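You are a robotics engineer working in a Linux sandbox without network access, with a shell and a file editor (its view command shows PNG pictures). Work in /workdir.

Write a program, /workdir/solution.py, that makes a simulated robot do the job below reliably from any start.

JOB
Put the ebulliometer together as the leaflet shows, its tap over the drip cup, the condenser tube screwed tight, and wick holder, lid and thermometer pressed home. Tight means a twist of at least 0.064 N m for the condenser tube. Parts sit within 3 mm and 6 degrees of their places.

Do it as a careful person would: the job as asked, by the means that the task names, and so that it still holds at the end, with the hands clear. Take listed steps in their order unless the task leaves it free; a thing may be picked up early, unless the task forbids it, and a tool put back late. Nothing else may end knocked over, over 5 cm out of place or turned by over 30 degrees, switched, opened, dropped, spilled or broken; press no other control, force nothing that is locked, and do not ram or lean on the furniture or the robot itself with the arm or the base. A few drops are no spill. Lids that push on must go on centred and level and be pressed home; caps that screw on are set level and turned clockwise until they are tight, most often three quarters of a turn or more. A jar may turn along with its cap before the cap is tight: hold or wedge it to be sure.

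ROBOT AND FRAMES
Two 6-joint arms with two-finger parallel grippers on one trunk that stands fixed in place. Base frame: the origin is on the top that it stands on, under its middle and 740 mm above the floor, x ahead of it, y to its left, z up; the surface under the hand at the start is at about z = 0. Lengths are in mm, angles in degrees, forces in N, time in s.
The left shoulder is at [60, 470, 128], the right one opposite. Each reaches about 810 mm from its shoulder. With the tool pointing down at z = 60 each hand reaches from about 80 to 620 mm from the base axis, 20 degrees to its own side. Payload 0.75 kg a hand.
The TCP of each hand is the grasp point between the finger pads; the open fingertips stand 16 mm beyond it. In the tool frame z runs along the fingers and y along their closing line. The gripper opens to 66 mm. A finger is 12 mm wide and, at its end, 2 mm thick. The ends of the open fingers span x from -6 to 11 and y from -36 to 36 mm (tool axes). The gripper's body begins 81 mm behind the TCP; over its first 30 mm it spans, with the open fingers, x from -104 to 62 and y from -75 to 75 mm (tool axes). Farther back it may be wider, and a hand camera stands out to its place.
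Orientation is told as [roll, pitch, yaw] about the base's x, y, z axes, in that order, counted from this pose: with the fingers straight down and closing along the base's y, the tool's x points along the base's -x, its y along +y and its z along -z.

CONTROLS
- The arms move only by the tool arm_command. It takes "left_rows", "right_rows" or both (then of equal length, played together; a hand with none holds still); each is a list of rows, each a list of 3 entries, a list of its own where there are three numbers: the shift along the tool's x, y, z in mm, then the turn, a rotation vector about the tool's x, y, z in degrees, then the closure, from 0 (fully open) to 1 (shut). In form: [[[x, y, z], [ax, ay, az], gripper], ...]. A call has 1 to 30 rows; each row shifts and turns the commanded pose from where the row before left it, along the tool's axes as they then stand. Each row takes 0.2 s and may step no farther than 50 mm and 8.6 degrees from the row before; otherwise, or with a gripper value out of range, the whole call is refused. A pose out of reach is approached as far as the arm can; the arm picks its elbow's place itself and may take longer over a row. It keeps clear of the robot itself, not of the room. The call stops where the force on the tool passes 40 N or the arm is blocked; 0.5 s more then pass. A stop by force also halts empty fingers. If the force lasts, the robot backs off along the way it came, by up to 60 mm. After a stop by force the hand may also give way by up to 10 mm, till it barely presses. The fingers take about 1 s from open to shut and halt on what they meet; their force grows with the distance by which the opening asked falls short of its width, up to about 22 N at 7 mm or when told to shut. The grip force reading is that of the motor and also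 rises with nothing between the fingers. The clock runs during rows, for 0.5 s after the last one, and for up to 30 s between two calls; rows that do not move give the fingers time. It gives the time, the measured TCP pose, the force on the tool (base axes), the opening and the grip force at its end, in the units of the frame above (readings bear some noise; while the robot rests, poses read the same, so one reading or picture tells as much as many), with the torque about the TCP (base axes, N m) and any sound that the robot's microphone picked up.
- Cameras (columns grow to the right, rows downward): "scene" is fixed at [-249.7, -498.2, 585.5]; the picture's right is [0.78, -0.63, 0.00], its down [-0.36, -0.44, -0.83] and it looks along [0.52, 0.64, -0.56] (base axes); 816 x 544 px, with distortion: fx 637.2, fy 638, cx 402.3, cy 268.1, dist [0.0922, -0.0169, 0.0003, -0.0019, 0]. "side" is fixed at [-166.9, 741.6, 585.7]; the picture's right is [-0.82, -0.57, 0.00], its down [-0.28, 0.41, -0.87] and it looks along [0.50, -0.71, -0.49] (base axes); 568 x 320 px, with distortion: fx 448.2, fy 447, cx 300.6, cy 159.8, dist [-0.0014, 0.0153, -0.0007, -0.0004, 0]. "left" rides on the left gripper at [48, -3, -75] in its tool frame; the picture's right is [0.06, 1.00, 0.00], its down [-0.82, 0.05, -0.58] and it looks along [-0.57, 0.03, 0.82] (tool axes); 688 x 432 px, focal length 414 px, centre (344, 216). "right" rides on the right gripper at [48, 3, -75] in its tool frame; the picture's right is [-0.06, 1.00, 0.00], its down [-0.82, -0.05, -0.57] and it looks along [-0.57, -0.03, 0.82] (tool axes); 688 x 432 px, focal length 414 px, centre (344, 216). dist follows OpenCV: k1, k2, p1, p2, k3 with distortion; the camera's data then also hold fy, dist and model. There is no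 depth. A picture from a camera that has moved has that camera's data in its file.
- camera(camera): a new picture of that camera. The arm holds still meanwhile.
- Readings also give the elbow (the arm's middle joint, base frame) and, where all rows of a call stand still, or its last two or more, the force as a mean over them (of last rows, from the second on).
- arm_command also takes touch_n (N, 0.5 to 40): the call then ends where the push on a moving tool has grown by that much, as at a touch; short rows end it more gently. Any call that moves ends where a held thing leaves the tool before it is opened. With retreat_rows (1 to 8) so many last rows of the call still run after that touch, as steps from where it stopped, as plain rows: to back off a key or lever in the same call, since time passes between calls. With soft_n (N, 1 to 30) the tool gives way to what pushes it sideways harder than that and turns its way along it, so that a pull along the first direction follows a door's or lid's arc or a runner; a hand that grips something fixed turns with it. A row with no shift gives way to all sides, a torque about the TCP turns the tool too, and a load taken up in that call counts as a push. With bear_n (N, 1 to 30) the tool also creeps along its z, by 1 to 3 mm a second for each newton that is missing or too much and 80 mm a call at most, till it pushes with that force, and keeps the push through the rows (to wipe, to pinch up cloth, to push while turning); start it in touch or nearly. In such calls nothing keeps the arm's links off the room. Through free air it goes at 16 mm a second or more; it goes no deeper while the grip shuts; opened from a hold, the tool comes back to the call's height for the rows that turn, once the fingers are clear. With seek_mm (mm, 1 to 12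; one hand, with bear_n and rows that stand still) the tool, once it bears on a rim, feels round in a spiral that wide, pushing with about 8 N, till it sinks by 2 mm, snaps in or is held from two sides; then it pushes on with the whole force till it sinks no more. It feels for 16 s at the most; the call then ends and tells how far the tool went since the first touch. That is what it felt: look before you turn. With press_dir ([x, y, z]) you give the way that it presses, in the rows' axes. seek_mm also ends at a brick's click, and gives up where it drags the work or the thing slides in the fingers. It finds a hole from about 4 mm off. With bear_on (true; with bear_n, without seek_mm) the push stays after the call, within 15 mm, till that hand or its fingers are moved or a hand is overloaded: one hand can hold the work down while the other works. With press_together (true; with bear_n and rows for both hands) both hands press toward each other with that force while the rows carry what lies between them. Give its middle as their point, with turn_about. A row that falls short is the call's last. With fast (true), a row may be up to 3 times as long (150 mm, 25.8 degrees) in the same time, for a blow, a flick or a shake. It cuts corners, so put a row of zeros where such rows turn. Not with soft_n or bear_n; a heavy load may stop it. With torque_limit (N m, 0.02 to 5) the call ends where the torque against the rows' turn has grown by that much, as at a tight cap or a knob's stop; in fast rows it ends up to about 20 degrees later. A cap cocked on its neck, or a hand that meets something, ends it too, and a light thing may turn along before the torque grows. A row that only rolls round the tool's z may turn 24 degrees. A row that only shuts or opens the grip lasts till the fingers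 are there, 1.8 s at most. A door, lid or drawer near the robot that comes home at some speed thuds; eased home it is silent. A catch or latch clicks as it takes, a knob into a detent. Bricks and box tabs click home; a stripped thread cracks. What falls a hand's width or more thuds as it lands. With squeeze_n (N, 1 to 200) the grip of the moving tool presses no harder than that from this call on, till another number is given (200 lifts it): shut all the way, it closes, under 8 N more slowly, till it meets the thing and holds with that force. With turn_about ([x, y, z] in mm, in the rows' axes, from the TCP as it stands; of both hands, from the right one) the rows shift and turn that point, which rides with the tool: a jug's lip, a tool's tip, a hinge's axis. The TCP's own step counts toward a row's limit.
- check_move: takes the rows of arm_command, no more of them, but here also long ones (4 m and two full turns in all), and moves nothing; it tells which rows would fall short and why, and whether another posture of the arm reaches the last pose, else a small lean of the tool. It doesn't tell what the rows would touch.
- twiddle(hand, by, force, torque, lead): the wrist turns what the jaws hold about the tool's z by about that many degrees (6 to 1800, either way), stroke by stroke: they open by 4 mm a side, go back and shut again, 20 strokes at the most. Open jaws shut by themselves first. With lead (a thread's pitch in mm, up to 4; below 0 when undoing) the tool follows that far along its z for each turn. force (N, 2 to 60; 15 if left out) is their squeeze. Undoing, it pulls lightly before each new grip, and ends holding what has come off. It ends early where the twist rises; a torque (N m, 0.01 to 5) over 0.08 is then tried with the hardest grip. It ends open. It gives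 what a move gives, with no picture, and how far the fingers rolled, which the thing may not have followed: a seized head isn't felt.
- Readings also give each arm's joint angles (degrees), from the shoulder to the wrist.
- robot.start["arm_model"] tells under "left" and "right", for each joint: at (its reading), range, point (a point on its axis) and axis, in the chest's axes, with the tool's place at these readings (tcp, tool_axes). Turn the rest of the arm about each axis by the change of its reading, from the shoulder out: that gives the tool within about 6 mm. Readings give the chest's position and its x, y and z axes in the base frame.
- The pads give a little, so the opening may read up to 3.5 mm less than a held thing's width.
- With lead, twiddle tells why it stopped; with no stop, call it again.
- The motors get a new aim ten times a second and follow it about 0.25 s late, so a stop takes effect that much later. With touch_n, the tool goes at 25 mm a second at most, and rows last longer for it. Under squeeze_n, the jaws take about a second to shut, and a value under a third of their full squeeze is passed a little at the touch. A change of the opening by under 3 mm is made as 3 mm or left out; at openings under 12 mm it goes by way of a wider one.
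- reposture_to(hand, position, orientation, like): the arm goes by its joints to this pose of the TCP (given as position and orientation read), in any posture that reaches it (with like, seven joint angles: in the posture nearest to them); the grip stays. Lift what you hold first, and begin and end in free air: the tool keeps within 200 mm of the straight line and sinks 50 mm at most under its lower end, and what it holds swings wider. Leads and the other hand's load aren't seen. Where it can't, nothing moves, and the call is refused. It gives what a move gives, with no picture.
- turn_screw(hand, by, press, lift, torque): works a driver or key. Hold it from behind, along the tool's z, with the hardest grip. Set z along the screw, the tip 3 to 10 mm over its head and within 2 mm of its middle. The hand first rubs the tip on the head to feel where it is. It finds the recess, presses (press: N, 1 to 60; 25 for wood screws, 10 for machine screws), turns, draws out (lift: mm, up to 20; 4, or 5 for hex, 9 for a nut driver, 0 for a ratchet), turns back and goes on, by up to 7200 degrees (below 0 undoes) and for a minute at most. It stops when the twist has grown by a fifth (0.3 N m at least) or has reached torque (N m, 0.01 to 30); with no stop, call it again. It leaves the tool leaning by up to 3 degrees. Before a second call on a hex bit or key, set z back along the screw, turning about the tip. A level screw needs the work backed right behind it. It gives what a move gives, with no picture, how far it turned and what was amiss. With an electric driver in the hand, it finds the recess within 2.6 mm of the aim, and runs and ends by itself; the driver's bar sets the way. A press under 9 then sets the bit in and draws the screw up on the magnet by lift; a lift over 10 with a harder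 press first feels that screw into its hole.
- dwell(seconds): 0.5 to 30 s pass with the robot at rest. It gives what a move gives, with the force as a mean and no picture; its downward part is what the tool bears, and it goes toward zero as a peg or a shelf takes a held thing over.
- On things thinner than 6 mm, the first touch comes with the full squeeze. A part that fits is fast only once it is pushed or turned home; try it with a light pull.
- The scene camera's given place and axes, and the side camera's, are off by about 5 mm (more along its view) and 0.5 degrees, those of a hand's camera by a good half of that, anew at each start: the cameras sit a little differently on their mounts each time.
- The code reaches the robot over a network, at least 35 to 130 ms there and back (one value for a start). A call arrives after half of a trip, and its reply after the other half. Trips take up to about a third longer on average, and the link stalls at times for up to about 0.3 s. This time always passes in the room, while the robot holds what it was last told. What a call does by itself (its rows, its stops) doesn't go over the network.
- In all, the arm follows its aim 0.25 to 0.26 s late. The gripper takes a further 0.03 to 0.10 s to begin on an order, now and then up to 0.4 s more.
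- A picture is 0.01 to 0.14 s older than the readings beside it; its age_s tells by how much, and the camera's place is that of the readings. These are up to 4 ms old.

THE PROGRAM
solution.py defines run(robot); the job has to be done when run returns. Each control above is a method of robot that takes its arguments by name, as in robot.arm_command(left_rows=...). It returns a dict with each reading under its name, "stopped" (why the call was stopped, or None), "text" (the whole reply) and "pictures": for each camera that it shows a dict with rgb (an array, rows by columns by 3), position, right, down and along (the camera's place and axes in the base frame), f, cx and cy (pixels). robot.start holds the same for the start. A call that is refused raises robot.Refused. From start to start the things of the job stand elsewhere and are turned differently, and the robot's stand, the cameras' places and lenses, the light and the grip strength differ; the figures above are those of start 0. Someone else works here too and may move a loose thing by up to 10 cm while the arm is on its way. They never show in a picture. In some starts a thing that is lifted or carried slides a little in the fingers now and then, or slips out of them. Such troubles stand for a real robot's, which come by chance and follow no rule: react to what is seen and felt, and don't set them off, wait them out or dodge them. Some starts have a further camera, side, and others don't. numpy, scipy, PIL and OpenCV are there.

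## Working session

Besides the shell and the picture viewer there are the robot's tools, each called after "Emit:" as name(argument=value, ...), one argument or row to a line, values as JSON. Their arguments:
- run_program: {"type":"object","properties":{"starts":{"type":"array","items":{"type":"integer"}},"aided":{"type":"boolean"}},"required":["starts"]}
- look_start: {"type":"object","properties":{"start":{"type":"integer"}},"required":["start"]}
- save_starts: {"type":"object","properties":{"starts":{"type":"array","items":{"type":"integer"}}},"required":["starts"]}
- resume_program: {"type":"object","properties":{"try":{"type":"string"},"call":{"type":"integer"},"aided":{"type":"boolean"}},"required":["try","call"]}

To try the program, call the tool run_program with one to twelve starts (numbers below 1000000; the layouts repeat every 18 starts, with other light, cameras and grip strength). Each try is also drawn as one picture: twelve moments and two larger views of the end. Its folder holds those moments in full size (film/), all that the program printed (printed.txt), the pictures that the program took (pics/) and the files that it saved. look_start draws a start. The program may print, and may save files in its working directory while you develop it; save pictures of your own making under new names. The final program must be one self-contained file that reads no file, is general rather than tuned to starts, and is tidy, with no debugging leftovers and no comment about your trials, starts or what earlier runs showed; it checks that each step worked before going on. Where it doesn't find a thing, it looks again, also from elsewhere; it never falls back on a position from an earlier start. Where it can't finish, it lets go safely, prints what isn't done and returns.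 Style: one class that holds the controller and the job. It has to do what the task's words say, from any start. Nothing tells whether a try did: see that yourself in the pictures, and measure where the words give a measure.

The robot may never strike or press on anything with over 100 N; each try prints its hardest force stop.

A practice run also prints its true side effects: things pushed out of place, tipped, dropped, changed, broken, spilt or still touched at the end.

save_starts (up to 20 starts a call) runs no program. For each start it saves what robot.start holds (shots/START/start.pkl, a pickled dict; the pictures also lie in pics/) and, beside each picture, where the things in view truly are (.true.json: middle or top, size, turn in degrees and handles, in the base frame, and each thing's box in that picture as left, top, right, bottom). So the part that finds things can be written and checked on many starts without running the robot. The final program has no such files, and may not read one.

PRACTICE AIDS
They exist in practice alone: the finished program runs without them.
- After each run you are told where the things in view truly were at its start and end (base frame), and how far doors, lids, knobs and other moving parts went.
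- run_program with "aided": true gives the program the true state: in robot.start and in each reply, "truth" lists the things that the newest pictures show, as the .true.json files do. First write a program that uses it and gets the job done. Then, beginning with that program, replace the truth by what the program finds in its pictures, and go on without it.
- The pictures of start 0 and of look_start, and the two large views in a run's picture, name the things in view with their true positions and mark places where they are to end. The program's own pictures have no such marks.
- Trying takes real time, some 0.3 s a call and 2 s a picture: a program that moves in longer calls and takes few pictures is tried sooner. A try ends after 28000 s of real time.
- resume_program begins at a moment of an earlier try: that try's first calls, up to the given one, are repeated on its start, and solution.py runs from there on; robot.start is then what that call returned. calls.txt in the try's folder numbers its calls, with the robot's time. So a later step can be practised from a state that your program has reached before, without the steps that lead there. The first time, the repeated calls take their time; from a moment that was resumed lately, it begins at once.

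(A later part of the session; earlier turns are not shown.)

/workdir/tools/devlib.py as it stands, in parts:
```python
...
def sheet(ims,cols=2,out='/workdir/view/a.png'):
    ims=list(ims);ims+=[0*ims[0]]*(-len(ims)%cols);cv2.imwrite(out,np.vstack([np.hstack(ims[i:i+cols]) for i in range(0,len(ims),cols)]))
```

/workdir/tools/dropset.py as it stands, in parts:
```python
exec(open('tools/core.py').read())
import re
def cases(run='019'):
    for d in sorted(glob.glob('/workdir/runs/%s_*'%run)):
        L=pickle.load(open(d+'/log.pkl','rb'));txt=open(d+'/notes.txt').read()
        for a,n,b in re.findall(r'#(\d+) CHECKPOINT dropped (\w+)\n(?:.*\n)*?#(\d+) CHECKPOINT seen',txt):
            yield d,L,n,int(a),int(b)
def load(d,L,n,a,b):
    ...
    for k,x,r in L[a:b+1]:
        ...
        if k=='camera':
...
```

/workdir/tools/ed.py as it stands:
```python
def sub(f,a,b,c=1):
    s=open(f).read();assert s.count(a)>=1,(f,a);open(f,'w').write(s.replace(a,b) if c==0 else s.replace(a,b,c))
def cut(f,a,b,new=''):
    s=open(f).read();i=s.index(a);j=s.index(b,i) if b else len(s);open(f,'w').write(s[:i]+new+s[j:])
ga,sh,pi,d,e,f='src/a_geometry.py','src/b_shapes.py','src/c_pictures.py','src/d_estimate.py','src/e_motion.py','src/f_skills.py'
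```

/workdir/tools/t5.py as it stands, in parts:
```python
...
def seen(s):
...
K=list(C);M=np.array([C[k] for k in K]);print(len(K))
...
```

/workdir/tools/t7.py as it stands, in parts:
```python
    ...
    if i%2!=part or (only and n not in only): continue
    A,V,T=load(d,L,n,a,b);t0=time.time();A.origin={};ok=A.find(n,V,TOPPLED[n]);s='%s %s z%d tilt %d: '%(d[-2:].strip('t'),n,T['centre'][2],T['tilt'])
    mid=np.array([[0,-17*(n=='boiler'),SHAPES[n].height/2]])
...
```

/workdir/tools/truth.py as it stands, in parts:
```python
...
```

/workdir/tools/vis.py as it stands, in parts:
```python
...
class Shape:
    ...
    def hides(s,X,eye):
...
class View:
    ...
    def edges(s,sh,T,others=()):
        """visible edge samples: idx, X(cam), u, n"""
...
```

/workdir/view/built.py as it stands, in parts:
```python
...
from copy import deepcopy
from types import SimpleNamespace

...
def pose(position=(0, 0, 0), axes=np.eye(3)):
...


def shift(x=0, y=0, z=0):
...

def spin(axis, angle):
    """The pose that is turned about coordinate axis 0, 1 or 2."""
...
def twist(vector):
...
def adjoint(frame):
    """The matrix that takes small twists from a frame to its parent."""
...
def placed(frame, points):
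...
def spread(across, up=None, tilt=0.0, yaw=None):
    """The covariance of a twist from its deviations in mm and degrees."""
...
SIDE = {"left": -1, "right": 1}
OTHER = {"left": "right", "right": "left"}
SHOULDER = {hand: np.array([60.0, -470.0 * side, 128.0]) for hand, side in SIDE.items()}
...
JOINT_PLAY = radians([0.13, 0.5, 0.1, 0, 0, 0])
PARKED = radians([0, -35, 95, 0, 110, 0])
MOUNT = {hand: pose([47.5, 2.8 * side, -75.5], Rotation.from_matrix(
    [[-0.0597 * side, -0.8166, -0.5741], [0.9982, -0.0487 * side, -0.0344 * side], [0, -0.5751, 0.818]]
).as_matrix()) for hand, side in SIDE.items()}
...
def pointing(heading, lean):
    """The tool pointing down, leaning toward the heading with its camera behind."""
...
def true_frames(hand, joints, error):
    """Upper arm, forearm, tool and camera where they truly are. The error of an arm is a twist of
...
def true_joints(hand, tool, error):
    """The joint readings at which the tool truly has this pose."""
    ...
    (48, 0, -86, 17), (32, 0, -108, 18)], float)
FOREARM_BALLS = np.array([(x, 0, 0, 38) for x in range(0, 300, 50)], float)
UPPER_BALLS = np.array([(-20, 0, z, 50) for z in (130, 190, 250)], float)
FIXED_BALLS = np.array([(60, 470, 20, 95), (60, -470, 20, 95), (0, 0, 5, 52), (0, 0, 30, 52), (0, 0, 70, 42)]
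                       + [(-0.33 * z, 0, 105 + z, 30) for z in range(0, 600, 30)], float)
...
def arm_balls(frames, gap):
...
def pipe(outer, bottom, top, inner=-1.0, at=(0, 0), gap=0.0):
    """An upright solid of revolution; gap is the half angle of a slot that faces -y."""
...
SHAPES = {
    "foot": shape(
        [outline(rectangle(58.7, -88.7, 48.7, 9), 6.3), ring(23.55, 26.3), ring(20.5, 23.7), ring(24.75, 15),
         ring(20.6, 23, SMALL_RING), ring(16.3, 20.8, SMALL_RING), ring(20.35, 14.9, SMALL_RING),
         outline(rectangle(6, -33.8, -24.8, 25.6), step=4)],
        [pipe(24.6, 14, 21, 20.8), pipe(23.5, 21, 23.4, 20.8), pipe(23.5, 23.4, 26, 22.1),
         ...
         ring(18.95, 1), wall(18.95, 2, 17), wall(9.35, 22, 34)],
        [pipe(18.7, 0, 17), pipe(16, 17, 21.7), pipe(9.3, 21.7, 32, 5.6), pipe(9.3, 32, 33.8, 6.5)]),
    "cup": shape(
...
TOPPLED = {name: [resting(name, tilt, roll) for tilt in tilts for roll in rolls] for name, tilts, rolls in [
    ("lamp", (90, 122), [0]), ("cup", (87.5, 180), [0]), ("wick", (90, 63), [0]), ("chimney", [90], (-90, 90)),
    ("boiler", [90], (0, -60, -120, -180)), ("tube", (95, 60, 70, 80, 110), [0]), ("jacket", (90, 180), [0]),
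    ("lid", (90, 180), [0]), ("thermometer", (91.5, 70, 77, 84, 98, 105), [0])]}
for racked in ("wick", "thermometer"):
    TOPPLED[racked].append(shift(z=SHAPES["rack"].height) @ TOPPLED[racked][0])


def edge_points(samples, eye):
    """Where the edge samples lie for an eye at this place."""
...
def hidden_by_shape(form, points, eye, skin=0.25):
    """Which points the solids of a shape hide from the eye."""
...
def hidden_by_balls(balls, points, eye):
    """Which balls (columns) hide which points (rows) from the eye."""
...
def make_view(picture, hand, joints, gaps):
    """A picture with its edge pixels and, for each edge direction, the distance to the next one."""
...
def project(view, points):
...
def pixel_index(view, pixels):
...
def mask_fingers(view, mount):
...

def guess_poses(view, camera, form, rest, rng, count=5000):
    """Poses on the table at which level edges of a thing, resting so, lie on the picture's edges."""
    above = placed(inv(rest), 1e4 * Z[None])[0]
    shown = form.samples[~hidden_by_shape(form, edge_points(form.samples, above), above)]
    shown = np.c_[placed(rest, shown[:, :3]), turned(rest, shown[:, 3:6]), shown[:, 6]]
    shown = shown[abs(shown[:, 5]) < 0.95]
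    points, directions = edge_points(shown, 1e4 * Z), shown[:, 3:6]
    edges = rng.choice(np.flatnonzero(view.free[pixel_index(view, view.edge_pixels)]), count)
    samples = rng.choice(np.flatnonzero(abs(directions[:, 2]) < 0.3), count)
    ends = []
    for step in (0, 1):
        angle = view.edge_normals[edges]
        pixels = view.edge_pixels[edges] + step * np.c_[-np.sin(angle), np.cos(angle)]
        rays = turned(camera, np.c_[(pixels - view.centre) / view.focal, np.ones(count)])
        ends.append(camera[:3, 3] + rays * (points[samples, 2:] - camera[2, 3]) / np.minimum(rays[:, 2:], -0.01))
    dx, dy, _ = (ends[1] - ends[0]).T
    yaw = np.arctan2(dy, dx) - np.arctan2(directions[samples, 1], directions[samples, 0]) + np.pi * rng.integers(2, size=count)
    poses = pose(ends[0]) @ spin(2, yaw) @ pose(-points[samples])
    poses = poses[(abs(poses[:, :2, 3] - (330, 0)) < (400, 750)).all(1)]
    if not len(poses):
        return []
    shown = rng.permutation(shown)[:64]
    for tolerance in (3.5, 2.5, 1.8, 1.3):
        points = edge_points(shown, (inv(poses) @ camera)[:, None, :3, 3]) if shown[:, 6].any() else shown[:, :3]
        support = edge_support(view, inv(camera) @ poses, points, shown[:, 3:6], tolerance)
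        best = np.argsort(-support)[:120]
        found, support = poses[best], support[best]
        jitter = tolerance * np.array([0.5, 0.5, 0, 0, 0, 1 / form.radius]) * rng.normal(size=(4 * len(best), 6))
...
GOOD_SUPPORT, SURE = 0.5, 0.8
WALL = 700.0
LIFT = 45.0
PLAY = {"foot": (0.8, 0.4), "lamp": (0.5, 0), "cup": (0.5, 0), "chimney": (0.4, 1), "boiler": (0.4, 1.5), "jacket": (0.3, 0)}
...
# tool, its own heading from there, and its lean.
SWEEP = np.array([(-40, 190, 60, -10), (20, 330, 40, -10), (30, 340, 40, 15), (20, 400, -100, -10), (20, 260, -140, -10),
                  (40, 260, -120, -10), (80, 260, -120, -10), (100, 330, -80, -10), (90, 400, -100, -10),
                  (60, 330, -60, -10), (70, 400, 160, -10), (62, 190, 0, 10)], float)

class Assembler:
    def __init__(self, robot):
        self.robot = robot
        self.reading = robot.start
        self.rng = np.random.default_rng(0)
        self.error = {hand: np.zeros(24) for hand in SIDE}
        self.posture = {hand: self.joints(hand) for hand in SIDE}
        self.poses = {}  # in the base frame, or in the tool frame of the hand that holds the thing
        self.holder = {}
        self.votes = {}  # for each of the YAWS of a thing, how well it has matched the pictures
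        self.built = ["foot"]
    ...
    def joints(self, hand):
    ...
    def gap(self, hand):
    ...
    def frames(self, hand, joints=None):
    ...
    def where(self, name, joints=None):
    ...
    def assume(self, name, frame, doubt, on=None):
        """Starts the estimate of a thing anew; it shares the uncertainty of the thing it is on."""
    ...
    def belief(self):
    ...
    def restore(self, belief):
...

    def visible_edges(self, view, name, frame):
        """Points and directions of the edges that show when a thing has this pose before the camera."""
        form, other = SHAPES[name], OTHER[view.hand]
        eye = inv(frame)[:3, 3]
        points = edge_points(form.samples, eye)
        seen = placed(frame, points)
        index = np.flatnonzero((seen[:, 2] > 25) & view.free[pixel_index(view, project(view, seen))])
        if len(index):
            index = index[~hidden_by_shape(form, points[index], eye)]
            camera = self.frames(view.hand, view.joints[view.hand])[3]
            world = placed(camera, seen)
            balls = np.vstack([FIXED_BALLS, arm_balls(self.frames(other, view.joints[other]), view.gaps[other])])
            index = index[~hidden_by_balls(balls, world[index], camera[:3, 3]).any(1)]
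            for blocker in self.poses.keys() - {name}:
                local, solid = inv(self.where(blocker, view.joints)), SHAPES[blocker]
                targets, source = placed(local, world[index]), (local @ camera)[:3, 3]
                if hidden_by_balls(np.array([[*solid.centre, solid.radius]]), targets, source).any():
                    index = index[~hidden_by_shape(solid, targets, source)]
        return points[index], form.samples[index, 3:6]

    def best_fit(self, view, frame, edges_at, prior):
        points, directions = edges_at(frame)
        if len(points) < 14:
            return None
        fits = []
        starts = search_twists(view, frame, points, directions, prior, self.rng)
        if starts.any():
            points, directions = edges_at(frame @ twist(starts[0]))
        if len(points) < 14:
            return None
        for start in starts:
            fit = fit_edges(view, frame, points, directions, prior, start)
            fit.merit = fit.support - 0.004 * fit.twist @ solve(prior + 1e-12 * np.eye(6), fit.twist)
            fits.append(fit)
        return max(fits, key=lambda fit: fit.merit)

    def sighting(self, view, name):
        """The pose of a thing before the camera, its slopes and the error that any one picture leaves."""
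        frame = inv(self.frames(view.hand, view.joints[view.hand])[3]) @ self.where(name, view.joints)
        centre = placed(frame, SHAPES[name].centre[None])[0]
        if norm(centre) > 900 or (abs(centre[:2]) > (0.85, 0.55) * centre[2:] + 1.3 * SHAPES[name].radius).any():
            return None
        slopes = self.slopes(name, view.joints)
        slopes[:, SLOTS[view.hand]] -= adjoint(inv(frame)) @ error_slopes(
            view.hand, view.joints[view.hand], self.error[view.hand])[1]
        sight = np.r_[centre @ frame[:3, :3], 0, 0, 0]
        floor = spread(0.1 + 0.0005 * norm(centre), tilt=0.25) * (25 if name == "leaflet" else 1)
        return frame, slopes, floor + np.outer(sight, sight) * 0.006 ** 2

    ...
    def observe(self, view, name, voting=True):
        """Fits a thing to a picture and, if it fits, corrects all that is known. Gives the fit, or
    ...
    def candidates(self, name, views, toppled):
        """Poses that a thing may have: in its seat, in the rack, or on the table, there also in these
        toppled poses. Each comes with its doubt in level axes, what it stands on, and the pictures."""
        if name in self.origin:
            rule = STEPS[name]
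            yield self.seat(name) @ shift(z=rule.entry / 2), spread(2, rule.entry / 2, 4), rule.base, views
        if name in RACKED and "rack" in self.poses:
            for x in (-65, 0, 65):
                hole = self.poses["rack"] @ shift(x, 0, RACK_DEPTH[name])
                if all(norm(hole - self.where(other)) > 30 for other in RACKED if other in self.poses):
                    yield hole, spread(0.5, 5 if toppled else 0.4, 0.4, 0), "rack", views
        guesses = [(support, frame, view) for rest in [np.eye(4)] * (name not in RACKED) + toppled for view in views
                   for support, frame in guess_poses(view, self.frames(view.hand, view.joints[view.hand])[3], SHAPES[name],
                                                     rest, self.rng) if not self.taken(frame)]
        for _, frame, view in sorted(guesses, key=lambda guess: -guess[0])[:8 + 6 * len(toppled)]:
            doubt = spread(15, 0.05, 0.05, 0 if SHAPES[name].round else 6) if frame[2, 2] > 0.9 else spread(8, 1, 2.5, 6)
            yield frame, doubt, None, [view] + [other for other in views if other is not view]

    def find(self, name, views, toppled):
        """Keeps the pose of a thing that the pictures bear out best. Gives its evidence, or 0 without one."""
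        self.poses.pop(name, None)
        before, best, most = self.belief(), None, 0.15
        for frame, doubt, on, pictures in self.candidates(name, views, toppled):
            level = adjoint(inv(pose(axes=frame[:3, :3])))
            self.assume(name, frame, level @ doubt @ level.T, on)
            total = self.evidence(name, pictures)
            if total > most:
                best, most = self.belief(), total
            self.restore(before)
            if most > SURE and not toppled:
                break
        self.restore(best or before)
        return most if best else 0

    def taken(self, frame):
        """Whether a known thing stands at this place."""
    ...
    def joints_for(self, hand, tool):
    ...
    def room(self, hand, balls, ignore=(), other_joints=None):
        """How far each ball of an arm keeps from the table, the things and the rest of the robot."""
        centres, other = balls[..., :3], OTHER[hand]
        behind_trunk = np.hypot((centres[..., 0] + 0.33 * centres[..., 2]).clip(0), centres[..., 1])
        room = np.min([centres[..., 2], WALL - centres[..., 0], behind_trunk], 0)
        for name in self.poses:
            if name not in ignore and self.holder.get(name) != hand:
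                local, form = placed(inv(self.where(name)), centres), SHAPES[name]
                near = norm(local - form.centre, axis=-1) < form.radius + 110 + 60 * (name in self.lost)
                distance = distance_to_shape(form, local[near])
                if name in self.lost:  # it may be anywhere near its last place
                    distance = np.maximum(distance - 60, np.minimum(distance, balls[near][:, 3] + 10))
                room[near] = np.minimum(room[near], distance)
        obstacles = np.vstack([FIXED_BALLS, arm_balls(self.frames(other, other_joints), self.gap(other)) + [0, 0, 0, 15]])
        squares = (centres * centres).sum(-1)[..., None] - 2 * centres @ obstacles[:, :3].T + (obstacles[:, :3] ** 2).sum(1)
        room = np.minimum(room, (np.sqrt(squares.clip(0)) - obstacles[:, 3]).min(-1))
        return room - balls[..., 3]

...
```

View /workdir/view/a.png

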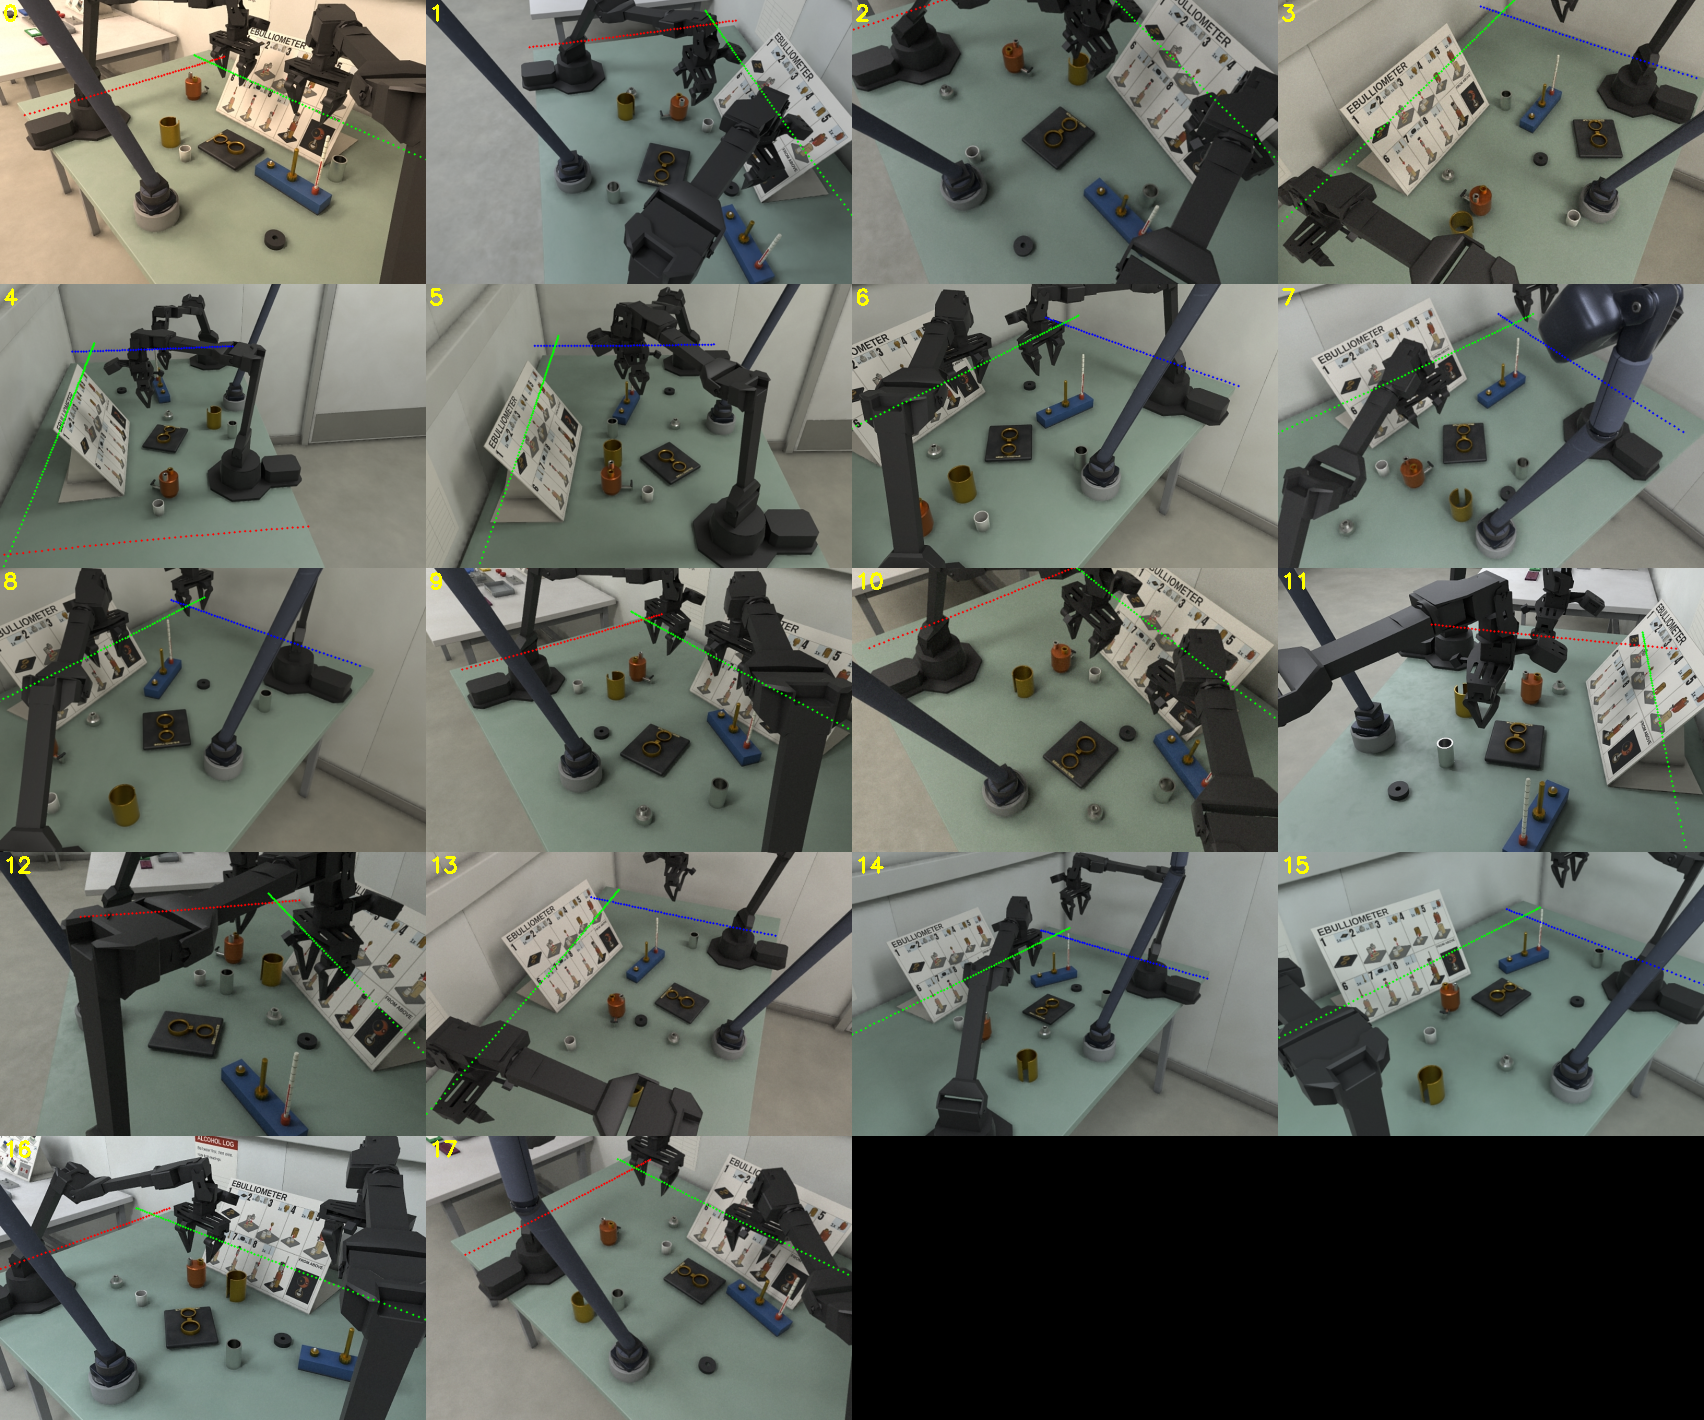

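```bash
cd /workdir && export OMP_NUM_THREADS=1 && cat > /tmp/a.py <<'E'
exec(open('tools/core.py').read())
for row in SWEEP:
    heading, reach, twirl, lean=row;hand='right';side=1
    tool = (pose(SHOULDER[hand] * [1, 1, 0]) @ spin(2, side * radians(heading)) @ shift(reach, 0, 300) @ pointing(side * radians(twirl), radians(lean)))
    g=true_joints(hand,tool,np.zeros(24));b=arm_balls(true_frames(hand,g,np.zeros(24)),66);print(row,np.degrees(g).round(),'min y %.0f'%(b[:,1]-b[:,3]).min(),(b[:,1]-b[:,3]).argmin())
for d in sorted(glob.glob('runs/01[78]_*'))+['runs/020_start40']:
    L=pickle.load(open(d+'/log.pkl','rb'));A=Assembler(SimpleNamespace(start=L[0][2]));m=[]
    for i,(k,a,r) in enumerate(L):
        if 'right_position' in r:
            A.reading=r;b=arm_balls(A.frames('right'),66);y=b[:,1]-b[:,3];m.append((y.min().round(),i,y.argmin(),bool(r.get('stopped'))))
    print(d[5:],[(int(a),b,int(c),e) for a,b,c,e in sorted(m)[:3]])
E
python3 /tmp/a.py; ls tools; sed -n 1,60p tools/t5.py 2>/dev/null | head -50
```

```text
[-40. 190.  60. -10.] [-32. -27. 102.  -8. 110. -54.] min y -663 44
[ 20. 330.  40. -10.] [ 24.   1.  75.  -6. 111. -38.] min y -517 0
[ 30. 340.  40.  15.] [ 24. -10.  88.  11.  91. -45.] min y -527 0
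[  20.  400. -100.  -10.] [ 15.   9.  65.  10. 105.  98.] min y -513 0
[  20.  260. -140.  -10.] [ 15. -22.  99.   7.  96. 136.] min y -537 2
[  40.  260. -120.  -10.] [ 33. -20.  97.   9.  99. 115.] min y -552 2
[  80.  260. -120.  -10.] [ 73. -20.  97.   9.  99. 115.] min y -576 2
[100. 330. -80. -10.] [ 94.  -3.  80.  10. 105.  77.] min y -521 0
[  90.  400. -100.  -10.] [ 85.   9.  65.  10. 105.  98.] min y -493 0
[ 60. 330. -60. -10.] [ 55.  -1.  77.   9. 109.  57.] min y -516 0
[ 70. 400. 160. -10.] [  72.    3.   73.   -4.   95. -159.] min y -507 0
[ 62. 190.   0.  10.] [ 62. -36. 109.   0.  98.   0.] min y -630 2
017_start0 [(-662, 30, 44, False), (-630, 53, 2, False), (-616, 2, 2, False)]
017_start10 [(-663, 30, 44, False), (-630, 53, 2, False), (-614, 2, 2, False)]
017_start11 [(-662, 30, 44, False), (-630, 53, 2, False), (-614, 2, 2, False)]
017_start12 [(-660, 30, 44, False), (-654, 149, 2, False), (-637, 293, 2, False)]
017_start13 [(-664, 30, 44, False), (-629, 53, 2, False), (-616, 120, 2, False)]
017_start14 [(-661, 30, 44, False), (-628, 53, 2, False), (-604, 315, 2, False)]
017_start2 [(-665, 322, 2, False), (-660, 30, 44, False), (-629, 53, 2, False)]
017_start5 [(-662, 30, 44, False), (-629, 53, 2, False), (-620, 2, 2, False)]
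017_start6 [(-662, 30, 44, False), (-646, 464, 2, False), (-629, 53, 2, False)]
017_start7 [(-663, 30, 44, False), (-652, 509, 51, False), (-651, 510, 51, False)]
017_start8 [(-663, 30, 44, False), (-630, 53, 2, False), (-612, 240, 2, False)]
017_start9 [(-661, 30, 44, False), (-643, 330, 2, False), (-629, 53, 2, False)]
018_start15 [(-689, 412, 51, False), (-689, 427, 51, False), (-687, 413, 51, False)]
018_start16 [(-663, 30, 44, False), (-632, 428, 2, False), (-629, 53, 2, False)]
018_start17 [(-661, 30, 44, False), (-629, 53, 2, False), (-617, 2, 2, False)]
018_start19 [(-662, 30, 44, False), (-628, 53, 2, False), (-614, 247, 2, False)]
018_start21 [(-678, 80, 3, False), (-678, 81, 3, False), (-678, 82, 3, False)]
018_start22 [(-665, 30, 44, False), (-630, 53, 2, False), (-628, 2, 2, False)]
018_start23 [(-660, 30, 44, False), (-644, 571, 2, False), (-640, 301, 2, False)]
018_start24 [(-662, 30, 44, False), (-629, 53, 2, False), (-624, 2, 2, False)]
018_start27 [(-662, 30, 44, False), (-643, 213, 2, False), (-628, 53, 2, False)]
018_start28 [(-665, 30, 44, False), (-647, 248, 2, False), (-639, 398, 2, False)]
018_start31 [(-660, 30, 44, False), (-639, 296, 2, False), (-629, 53, 2, False)]
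018_start32 [(-660, 30, 44, False), (-629, 53, 2, False), (-596, 245, 2, False)]
020_start40 [(-681, 171, 39, False), (-668, 115, 44, False), (-666, 225, 44, False)]
armfit.py
ba.py
ba2.py
close.py
core.py
crop.py
dev.py
devlib.py
dimfit.py
dims.json
dropset.py
ed.py
final.py
kin.py
layouts.py
mkset.py
moves.py
notes.py
ov.py
ovm.py
parts.py
plot.py
rect.py
refit.py
sheet.py
stiff.py
t1.py
t10.py
t2.py
t3.py
t4.py
t5.py
t6.py
t7.py
t8.py
t9.py
trace.py
truth.py
vis.py
zoom.py
exec(open('tools/core.py').read())
L=loadlog('16:2');A,V,T=survey_views(L,1);v0=V[0]
xs=np.arange(-20,600,20);ys=np.arange(-640,641,20);G=np.array([(x,y,15) for x in xs for y in ys],float)
valid=np.minimum(np.hypot(G[:,0]-60,abs(G[:,1])-470)-120,np.hypot(G[:,0],G[:,1])-70)>0
W=valid*np.where((abs(G[:,1])<380)&(G[:,0]<520)&(G[:,0]>10),1,np.where((G[:,0]>150)&(G[:,0]<500),.5,.15))
ob=np.vstack([FIXED_BALLS,arm_balls(true_frames('right',PARKED,np.zeros(24)),66)])
def seen(s):
    heading,reach,height,twirl,lean=s;side=-1
    tool=(pose(SHOULDER['left']*[1,1,0])@spin(2,side*radians(heading))@shift(reach,0,height)@pointing(side*radians(twirl),radians(lean)))
    q=solve_joints('left',tool)
    if joint_margin(q)<radians(8): return None
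    fr=true_frames('left',q,np.zeros(24));cam=fr[3];b=arm_balls(fr,66)
    if (norm(b[:,None,:3]-ob[None,:,:3],axis=2)-b[:,None,3]-ob[None,:,3]).min()<60: return None
    ok=np.ones(len(G),bool)
    for d in [(22,0,0),(-22,0,0),(0,22,0),(0,-22,0)]:
        p=placed(inv(cam),G+d);u=project(v0,p);ok&=(p[:,2]>50)&v0.free[pixel_index(v0,u)]
    ok&=~hidden_by_balls(np.vstack([ob,b[:9]]),G,cam[:3,3]).any(1)
    c=(ok*np.clip((620-norm(p,axis=1))/180,0,1)).reshape(len(xs),len(ys));return (c+c[:,::-1]).ravel()
C={}
for h in range(-40,101,10):
  for r in (190,260,330,400):
    for z in (300,):
      for tw in range(-160,161,20):
        for le in (-10,0,10,20):
            c=seen((h,r,z,tw,le))
            if c is not None: C[h,r,z,tw,le]=c
K=list(C);M=np.array([C[k] for k in K]);print(len(K))
for n in (10,11):
    ch=[]
    for it in range(n*5):
        if len(ch)==n: ch.pop(0)
        tot=M[ch].sum(0);ch.append(int((np.exp(-1.3*(tot+M))@W).argmin()))
    tot=M[ch].sum(0);print(n,np.exp(-1.3*tot)@W,sorted(K[i] for i in ch))
Cc=tot.reshape(len(xs),len(ys));vv=valid.reshape(Cc.shape)
for i in range(len(xs)-1,-1,-1): print('%4d '%xs[i]+''.join('#' if not v else '.' if c<.3 else str(min(int(c+.5),9)) for c,v in zip(Cc[i][:34],vv[i])))
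```

```bash
cd /workdir && export OMP_NUM_THREADS=1 && cat > /tmp/e.py <<'E'
exec(open('tools/ed.py').read())
sub(ga,"FOREARM_BALLS = np.array([(x, 0, 0, 38) for x in range(0, 300, 50)], float)","FOREARM_BALLS = np.array([(-15, 0, 0, 52)] + [(x, 0, 0, 38) for x in range(50, 300, 50)], float)")
sub(ga,"PARKED = radians([0, -35, 95, 0, 110, 0])","PARKED = radians([0, -25, 85, 0, 110, 0])")
sub(d,"WALL = 700.0\n","WALL_AHEAD, WALL_RIGHT = 700.0, -660.0\n")
sub(e,"[centres[..., 2], WALL - centres[..., 0], behind_trunk]","[centres[..., 2], WALL_AHEAD - centres[..., 0], centres[..., 1] - WALL_RIGHT, behind_trunk]")
E
python3 /tmp/e.py; python3 - <<'E'
s=open('/workdir/tools/t5.py').read()
s=s.replace("    ok=np.ones(len(G),bool)","    if (b[:,1]+b[:,3]).max()>660-33: return None\n    ok=np.ones(len(G),bool)").replace("for r in (190,260,330,400)","for r in (220,260,330,400)")
i=s.index("for n in (10,11)");j=s.index("Cc=tot")
s=s[:i]+'''base=sum(seen((h,r,300,t,l)) for h,r,t,l in SWEEP[1:-1])
for n in (2,3):
    ch=[]
    for it in range(n*5):
        if len(ch)==n: ch.pop(0)
        tot=base+M[ch].sum(0);ch.append(int((np.exp(-1.3*(tot+M))@W).argmin()))
    tot=base+M[ch].sum(0);print(n,np.exp(-1.3*tot)@W,sorted(K[i] for i in ch))
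'''+s[j:]
open('/workdir/tools/t5b.py','w').write(s)
E
python3 tools/t5b.py
```

```text
2712
2 28.19719573040512 [(-10, 220, 300, -120, -10), (30, 400, 300, -100, -10)]
3 20.7079113219054 [(-10, 220, 300, -120, -10), (30, 330, 300, 40, -10), (30, 400, 300, -100, -10)]
 580 1111122332122210111223211222222222
 560 1111222333322220222223212222222222
 540 1111222333322233232334222233222232
 520 1212222333323443332344433333333323
 500 1222233333333343434445444333333323
 480 2222223333333345434454444433334333
 460 3222233333333445534544444444444333
 440 3222333333333345546544444444444333
 420 3322333334333455656654555544454444
 400 3332333333444445656544555555554444
 380 2333333333555445557644555555545555
 360 2233433335555544567655455555545444
 340 2224443344433455656664444455445454
 320 3344433333333345567444444555334444
 300 2433334433333344465443556554334444
 280 3333334443333344454444344543233434
 260 3333344445433445446434334554443434
 240 3333344445544556454534344455545555
 220 2333344444555566553453544456655565
 200 2333344444556656543455543355543343
 180 2333333443445544443445544445444343
 160 223333######3444443344544444444424
 140 22333########333343343454433334464
 120 2222##########34443333445443333565
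 100 222############5433333334444433565
  80 222############4443332323344434545
  60 122############4334333233333233###
  40 111############454444333333233####
  20 111############44344333333222#####
   0 1111##########334322232222112#####
 -20 111..########2223211111112111#####
```

```bash
cd /workdir && export OMP_NUM_THREADS=1 && cat > /tmp/e.py <<'E'
exec(open('tools/ed.py').read())
cut(d,"SWEEP = np.array(","\n\nclass Assembler",'''SWEEP = np.array([(-10, 220, -120, -10), (20, 260, -140, -10), (40, 260, -120, -10), (80, 270, -120, -10),
                  (100, 330, -80, -10), (90, 400, -100, -10), (60, 330, -60, -10), (20, 400, -100, -10),
                  (20, 330, 40, -10), (30, 340, 40, 15), (70, 400, 160, -10), (62, 270, 0, 10)], float)
''')
E
python3 /tmp/e.py; cat > /tmp/a.py <<'E'
exec(open('tools/dropset.py').read())
A=Assembler(SimpleNamespace(start=pickle.load(open('shots/0/start.pkl','rb'))));A.reading=dict(A.reading)
for heading, reach, twirl, lean in SWEEP:
    tool = (pose(SHOULDER['right'] * [1, 1, 0]) @ spin(2, radians(heading)) @ shift(reach, 0, 300) @ pointing(radians(twirl), radians(lean)))
    b=arm_balls(A.frames('right',A.joints_for('right',tool)),66);print((b[:,1]-b[:,3]).min().round()+660,end=' ')
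print()
def views_between(d,L,a,b,A):
    V=[]
    for k,x,r in L[a:b+1]:
        if 'left_position' in r and k!='camera': A.reading=r
        if k=='camera':
            p=dict(r['pictures'][x['camera']]);p['rgb']=cv2.imdecode(p['rgb'],1)
            v=make_view(p,x['camera'],{s:A.joints(s) for s in SIDE},{s:A.gap(s) for s in SIDE});mask_fingers(v,MOUNT[v.hand]@twist(A.error[v.hand][18:]));v.rgb=p['rgb'];V.append(v)
    return V
ims=[]
for run,n,a,b,st,c,rest in [('020_start49','wick',168,189,None,(401,-91,10),0),('020_start40','lamp',70,87,None,(232,89,19),0),('019_start8','lamp',0,0,None,(376,74,19),0),('019_start5','lamp',0,0,None,(50,-87,16),1),('019_start1','wick',0,0,None,(286,-168,10),0),('019_start10','wick',0,0,None,(354,-121,10),1)]:
    d='runs/'+run;L=pickle.load(open(d+'/log.pkl','rb'))
    if not a: a,b=[(int(x),int(z)) for x,y,z in re.findall(r'#(\d+) CHECKPOINT dropped (\w+)\n(?:.*\n)*?#(\d+) CHECKPOINT seen',open(d+'/notes.txt').read()) if y==n][0]
    k=max(int(s.split('_')[-1][:-4]) for s in glob.glob(d+'/state_*') if int(s.split('_')[-1][:-4])<=b)
    A=Assembler(SimpleNamespace(start=L[0][2]));vars(A).update(pickle.load(open(f'{d}/state_{k}.pkl','rb')));V=views_between(d,L,a,b,A);A.holder={}
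    B=A.belief();best=None
    for yaw in range(0,360,15):
        F=spin(2,radians(yaw))@TOPPLED[n][rest];F=pose((c-placed(F,np.array([[0,0,SHAPES[n].height/2]]))[0])*[1,1,0])@F
        lv=adjoint(inv(pose(axes=F[:3,:3])));A.assume(n,F,lv@spread(6,1,2.5,8)@lv.T);fits=[A.observe(v,n) for v in V];s=sum(x.support for x in fits if x)
        if not best or s>best[0]: best=(s,A.belief(),['%.2f/%d'%(x.support,x.count) if x else '-' for x in fits])
        A.restore(B)
    A.restore(best[1]);print(run,n,best[2],len(SHAPES[n].samples))
    for v in (V+V)[-4:]:
        F=inv(A.frames(v.hand,v.joints[v.hand])[3])@A.where(n);p=placed(F,SHAPES[n].centre[None])[0];u=project(v,p);sc=160/(2*(24 if n=='wick' else 32)*v.focal/p[2]);M=np.array([[-sc,0,80+sc*u[0]],[0,-sc,80+sc*u[1]]])
        im=cv2.warpAffine((255*(v.rgb[...,::-1]/255.)**.7).astype(np.uint8),M,(160,160),flags=cv2.INTER_CUBIC);o=im.copy()
        for q in project(v,placed(F,A.visible_edges(v,n,F)[0])): cv2.circle(o,tuple(np.rint((M@[*q,1])*8).astype(int)),9,(255,0,255),-1,cv2.LINE_AA,3)
        ims.append(np.hstack([im,o]))
sheet(ims,4)
E
python3 /tmp/a.py
```

```text
48.0 120.0 104.0 87.0 139.0 167.0 144.0 147.0 143.0 133.0 153.0 75.0 
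020_start49 wick ['0.55/108', '0.69/97', '0.61/110', '0.66/110', '0.57/111', '0.61/114', '0.71/97', '0.73/100'] 156
020_start40 lamp ['0.62/158', '0.74/78', '0.56/147', '0.62/90', '0.64/155'] 211
019_start8 lamp ['0.56/156', '0.60/84', '0.63/84', '0.57/83'] 211
019_start5 lamp ['0.46/65', '-', '0.62/29', '0.40/48'] 211
019_start1 wick ['0.49/112', '0.70/110', '0.41/112', '0.61/97'] 156
019_start10 wick ['0.58/109', '0.58/106', '0.54/112', '0.52/118'] 156
```

View /workdir/view/a.png

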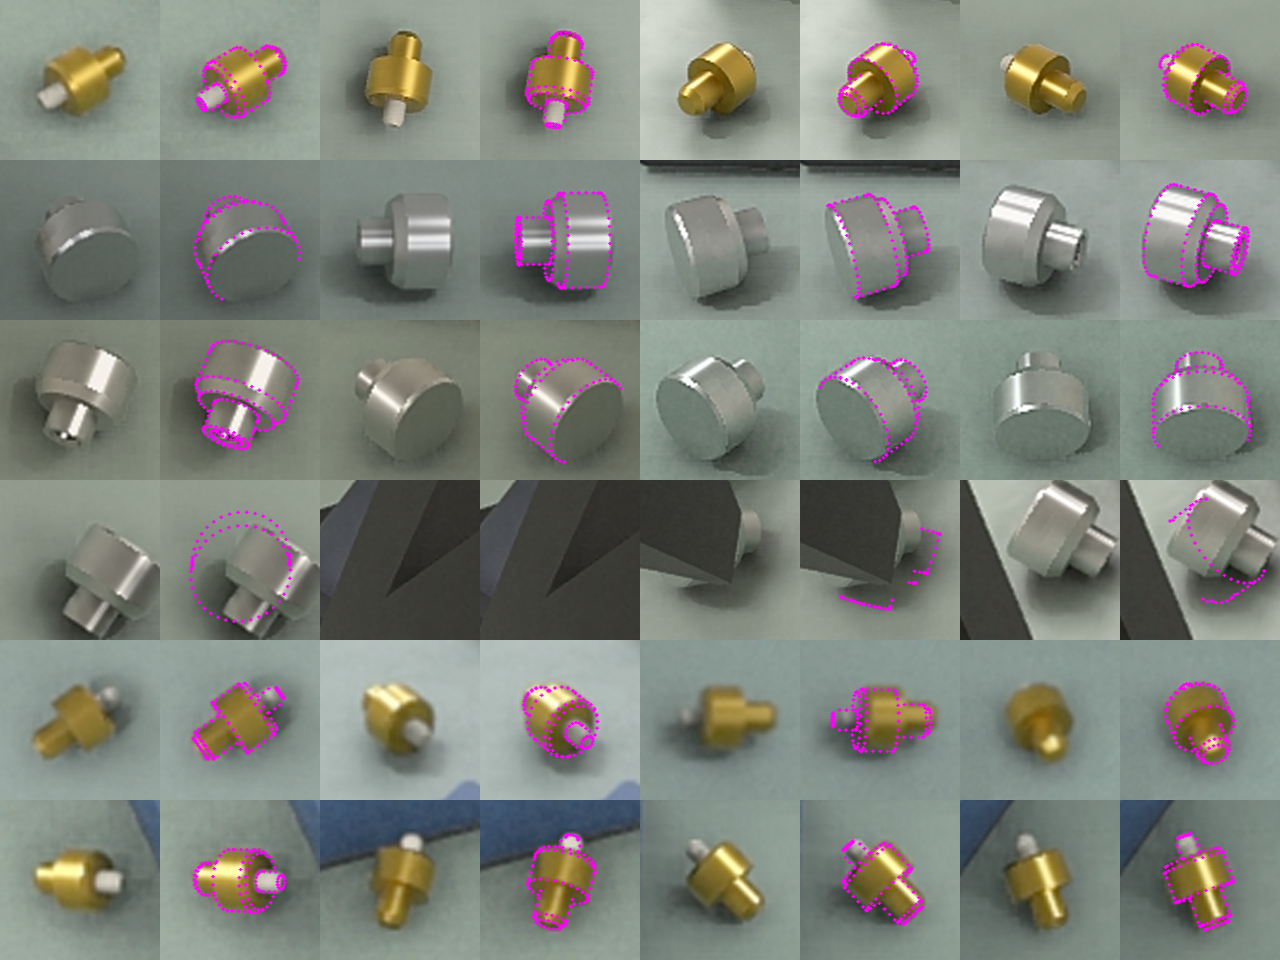

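```bash
cd /workdir && export OMP_NUM_THREADS=1 && cat > /tmp/e.py <<'E'
exec(open('tools/ed.py').read())
sub(sh,"[pipe(18.7, 0, 17), pipe(16","[pipe(17.7, 0, 1), pipe(18.7, 1, 17), pipe(16")
sub(pi,'''def guess_poses(view, camera, form, rest, rng, count=5000):
    """Poses on the table at which level edges of a thing, resting so, lie on the picture's edges."""''','''def guess_poses(view, camera, form, rest, unhidden, rng, count=12000):
    """Poses on the table at which level edges of a thing, resting so, lie on the picture's edges.
    Each starts from one edge pixel that unhidden does not put down to another thing."""''')
sub(pi,'''    poses = poses[(abs(poses[:, :2, 3] - (330, 0)) < (400, 750)).all(1)]
''','''    on_table = (abs(poses[:, :2, 3] - (330, 0)) < (400, 750)).all(1)
    poses = poses[on_table][unhidden(ends[0][on_table])[:4000]]
''')
cut(d,"    def visible_edges(self","    def best_fit",'''    def camera(self, view):
        return self.frames(view.hand, view.joints[view.hand])[3]

    def unhidden(self, view, name, points):
        """The indices of those points of a thing that neither the robot nor another thing hides."""
        other, camera = OTHER[view.hand], self.camera(view)
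        balls = np.vstack([FIXED_BALLS, arm_balls(self.frames(other, view.joints[other]), view.gaps[other])])
        index = np.flatnonzero(~hidden_by_balls(balls, points, camera[:3, 3]).any(1))
        for blocker in self.poses.keys() - {name}:
            local, solid = inv(self.where(blocker, view.joints)), SHAPES[blocker]
            targets, source = placed(local, points[index]), (local @ camera)[:3, 3]
            if hidden_by_balls(np.array([[*solid.centre, solid.radius]]), targets, source).any():
                index = index[~hidden_by_shape(solid, targets, source)]
        return index

    def visible_edges(self, view, name, frame):
        """Points and directions of the edges that show when a thing has this pose before the camera."""
        form, eye = SHAPES[name], inv(frame)[:3, 3]
        points = edge_points(form.samples, eye)
        seen = placed(frame, points)
        index = np.flatnonzero((seen[:, 2] > 25) & view.free[pixel_index(view, project(view, seen))])
        if len(index):
            index = index[~hidden_by_shape(form, points[index], eye)]
            index = index[self.unhidden(view, name, placed(self.camera(view), seen[index]))]
        return points[index], form.samples[index, 3:6]

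''')
sub(d,"inv(self.frames(view.hand, view.joints[view.hand])[3]) @ self.where","inv(self.camera(view)) @ self.where")
sub(d,'''guess_poses(view, self.frames(view.hand, view.joints[view.hand])[3], SHAPES[name],
                                                     rest, self.rng) if not self.taken(frame)]''','''guess_poses(view, self.camera(view), SHAPES[name], rest,
                                                     partial(self.unhidden, view, name), self.rng) if not self.taken(frame)]''')
sub(ga,"from types import","from functools import partial\nfrom types import")
sub(sh,'("boiler", [90], (0, -60, -120, -180))','("boiler", (90, 128), (0, -60, -120, -180))')
sub(sh,'''for racked in ("wick", "thermometer"):
    TOPPLED[racked].append(shift(z=SHAPES["rack"].height) @ TOPPLED[racked][0])
''','''for racked, rests in [("wick", TOPPLED["wick"] + [np.eye(4)]), ("thermometer", TOPPLED["thermometer"][:1])]:
    TOPPLED[racked] += [shift(z=SHAPES["rack"].height) @ rest for rest in rests]
''')
sub(d,"before, best, most = self.belief(), None, 0.15\n        for frame, doubt","before, best, most = self.belief(), None, 0.3 if toppled else 0.15\n        for frame, doubt")
sub('tools/t7.py',"ok=A.find(n,V,TOPPLED[n]);","ok=A.most=A.find(n,V,TOPPLED[n]);")
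E
python3 /tmp/e.py; (python3 tools/t7.py 0 lamp wick jacket tube thermometer cup lid > /tmp/o0 2>&1 & python3 tools/t7.py 1 lamp wick jacket tube thermometer cup lid > /tmp/o1 2>&1; wait); cat /tmp/o0 /tmp/o1 | sort -k2,2 -s | sed 's/| guesses \[\]//'
```

```text
10 cup z19 tilt 0: miss 7 tilt 0 ev 1.28  4 views 2s
13 cup z19 tilt 0: miss 4 tilt 0 ev 1.29  4 views 2s
2 cup z15 tilt 88: miss 9 tilt 87 ev 0.58  4 views 2s
7 cup z16 tilt 88: miss 3 tilt 87 ev 1.22  4 views 2s
0 cup z16 tilt 88: miss 5 tilt 89 ev 0.99  4 views 2s
5 cup z16 tilt 88: miss 2 tilt 89 ev 0.62  2 views 1s
8 cup z16 tilt 88: miss 7 tilt 89 ev 0.56  2 views 1s
0 jacket z33 tilt 90: NONE  4 views 3s
1 jacket z18 tilt 90: miss 7 tilt 91 ev 0.62  4 views 3s
5 jacket z18 tilt 90: miss 301 tilt 91 ev 0.46  4 views 3s
8 jacket z31 tilt 0: miss 6 tilt 0 ev 1.11  4 views 2s
10 jacket z18 tilt 90: miss 7 tilt 90 ev 0.72  4 views 3s
13 jacket z18 tilt 90: miss 7 tilt 91 ev 0.50  2 views 1s
2 jacket z18 tilt 90: miss 8 tilt 90 ev 0.81  4 views 2s
7 jacket z31 tilt 0: miss 2 tilt 0 ev 0.89  4 views 3s
0 lamp z17 tilt 0: miss 5 tilt 0 ev 0.96  4 views 3s
5 lamp z16 tilt 122: NONE  4 views 2s
8 lamp z19 tilt 90: NONE  4 views 3s
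1 lamp z17 tilt 0: miss 7 tilt 0 ev 0.57  4 views 2s
10 lamp z17 tilt 0: miss 7 tilt 0 ev 0.79  4 views 3s
2 lamp z-721 tilt 90: NONE  4 views 2s
7 lamp z16 tilt 122: miss 3 tilt 122 ev 0.33  4 views 2s
10 lid z16 tilt 153: miss 491 tilt 90 ev 0.43  4 views 2s
2 lid z7 tilt 0: miss 7 tilt 0 ev 1.56  4 views 2s
7 lid z7 tilt 180: miss 2 tilt 179 ev 1.08  4 views 2s
0 lid z7 tilt 0: miss 4 tilt 0 ev 1.52  4 views 2s
1 lid z7 tilt 0: miss 8 tilt 0 ev 1.63  4 views 2s
5 lid z7 tilt 0: miss 1 tilt 0 ev 1.73  4 views 2s
8 lid z7 tilt 180: miss 5 tilt 180 ev 1.12  4 views 2s
0 thermometer z23 tilt 77: miss 3 tilt 75 ev 0.51  2 views 6s
1 thermometer z6 tilt 92: NONE  0 views 0s
13 thermometer z6 tilt 92: miss 7 tilt 91 ev 0.55  2 views 6s
5 thermometer z6 tilt 92: miss 2 tilt 92 ev 1.10  4 views 8s
8 thermometer z6 tilt 92: miss 3 tilt 92 ev 0.56  2 views 5s
10 thermometer z6 tilt 92: miss 144 tilt 87 ev 0.58  2 views 4s
2 thermometer z39 tilt 93: miss 7 tilt 92 ev 0.52  2 views 4s
7 thermometer z21 tilt 101: NONE  0 views 0s
10 tube z86 tilt 0: NONE  4 views 5s
13 tube z10 tilt 95: miss 8 tilt 95 ev 0.95  4 views 6s
2 tube z10 tilt 95: miss 8 tilt 95 ev 0.45  4 views 5s
7 tube z57 tilt 73: NONE  0 views 0s
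0 tube z10 tilt 95: miss 4 tilt 96 ev 0.30  2 views 3s
1 tube z10 tilt 95: miss 7 tilt 95 ev 0.49  4 views 6s
5 tube z31 tilt 59: miss 1 tilt 59 ev 0.70  4 views 5s
8 tube z10 tilt 95: miss 4 tilt 95 ev 0.50  4 views 6s
0 wick z44 tilt 69: NONE  4 views 4s
1 wick z10 tilt 90: NONE  4 views 4s
5 wick z10 tilt 63: miss 2 tilt 60 ev 0.48  4 views 4s
8 wick z10 tilt 63: miss 4 tilt 61 ev 0.49  4 views 4s
10 wick z10 tilt 63: NONE  4 views 5s
13 wick z10 tilt 90: miss 6 tilt 88 ev 0.52  4 views 5s
2 wick z10 tilt 90: miss 8 tilt 90 ev 0.30  4 views 5s
7 wick z44 tilt 90: miss 2 tilt 89 ev 0.41  2 views 2s
```

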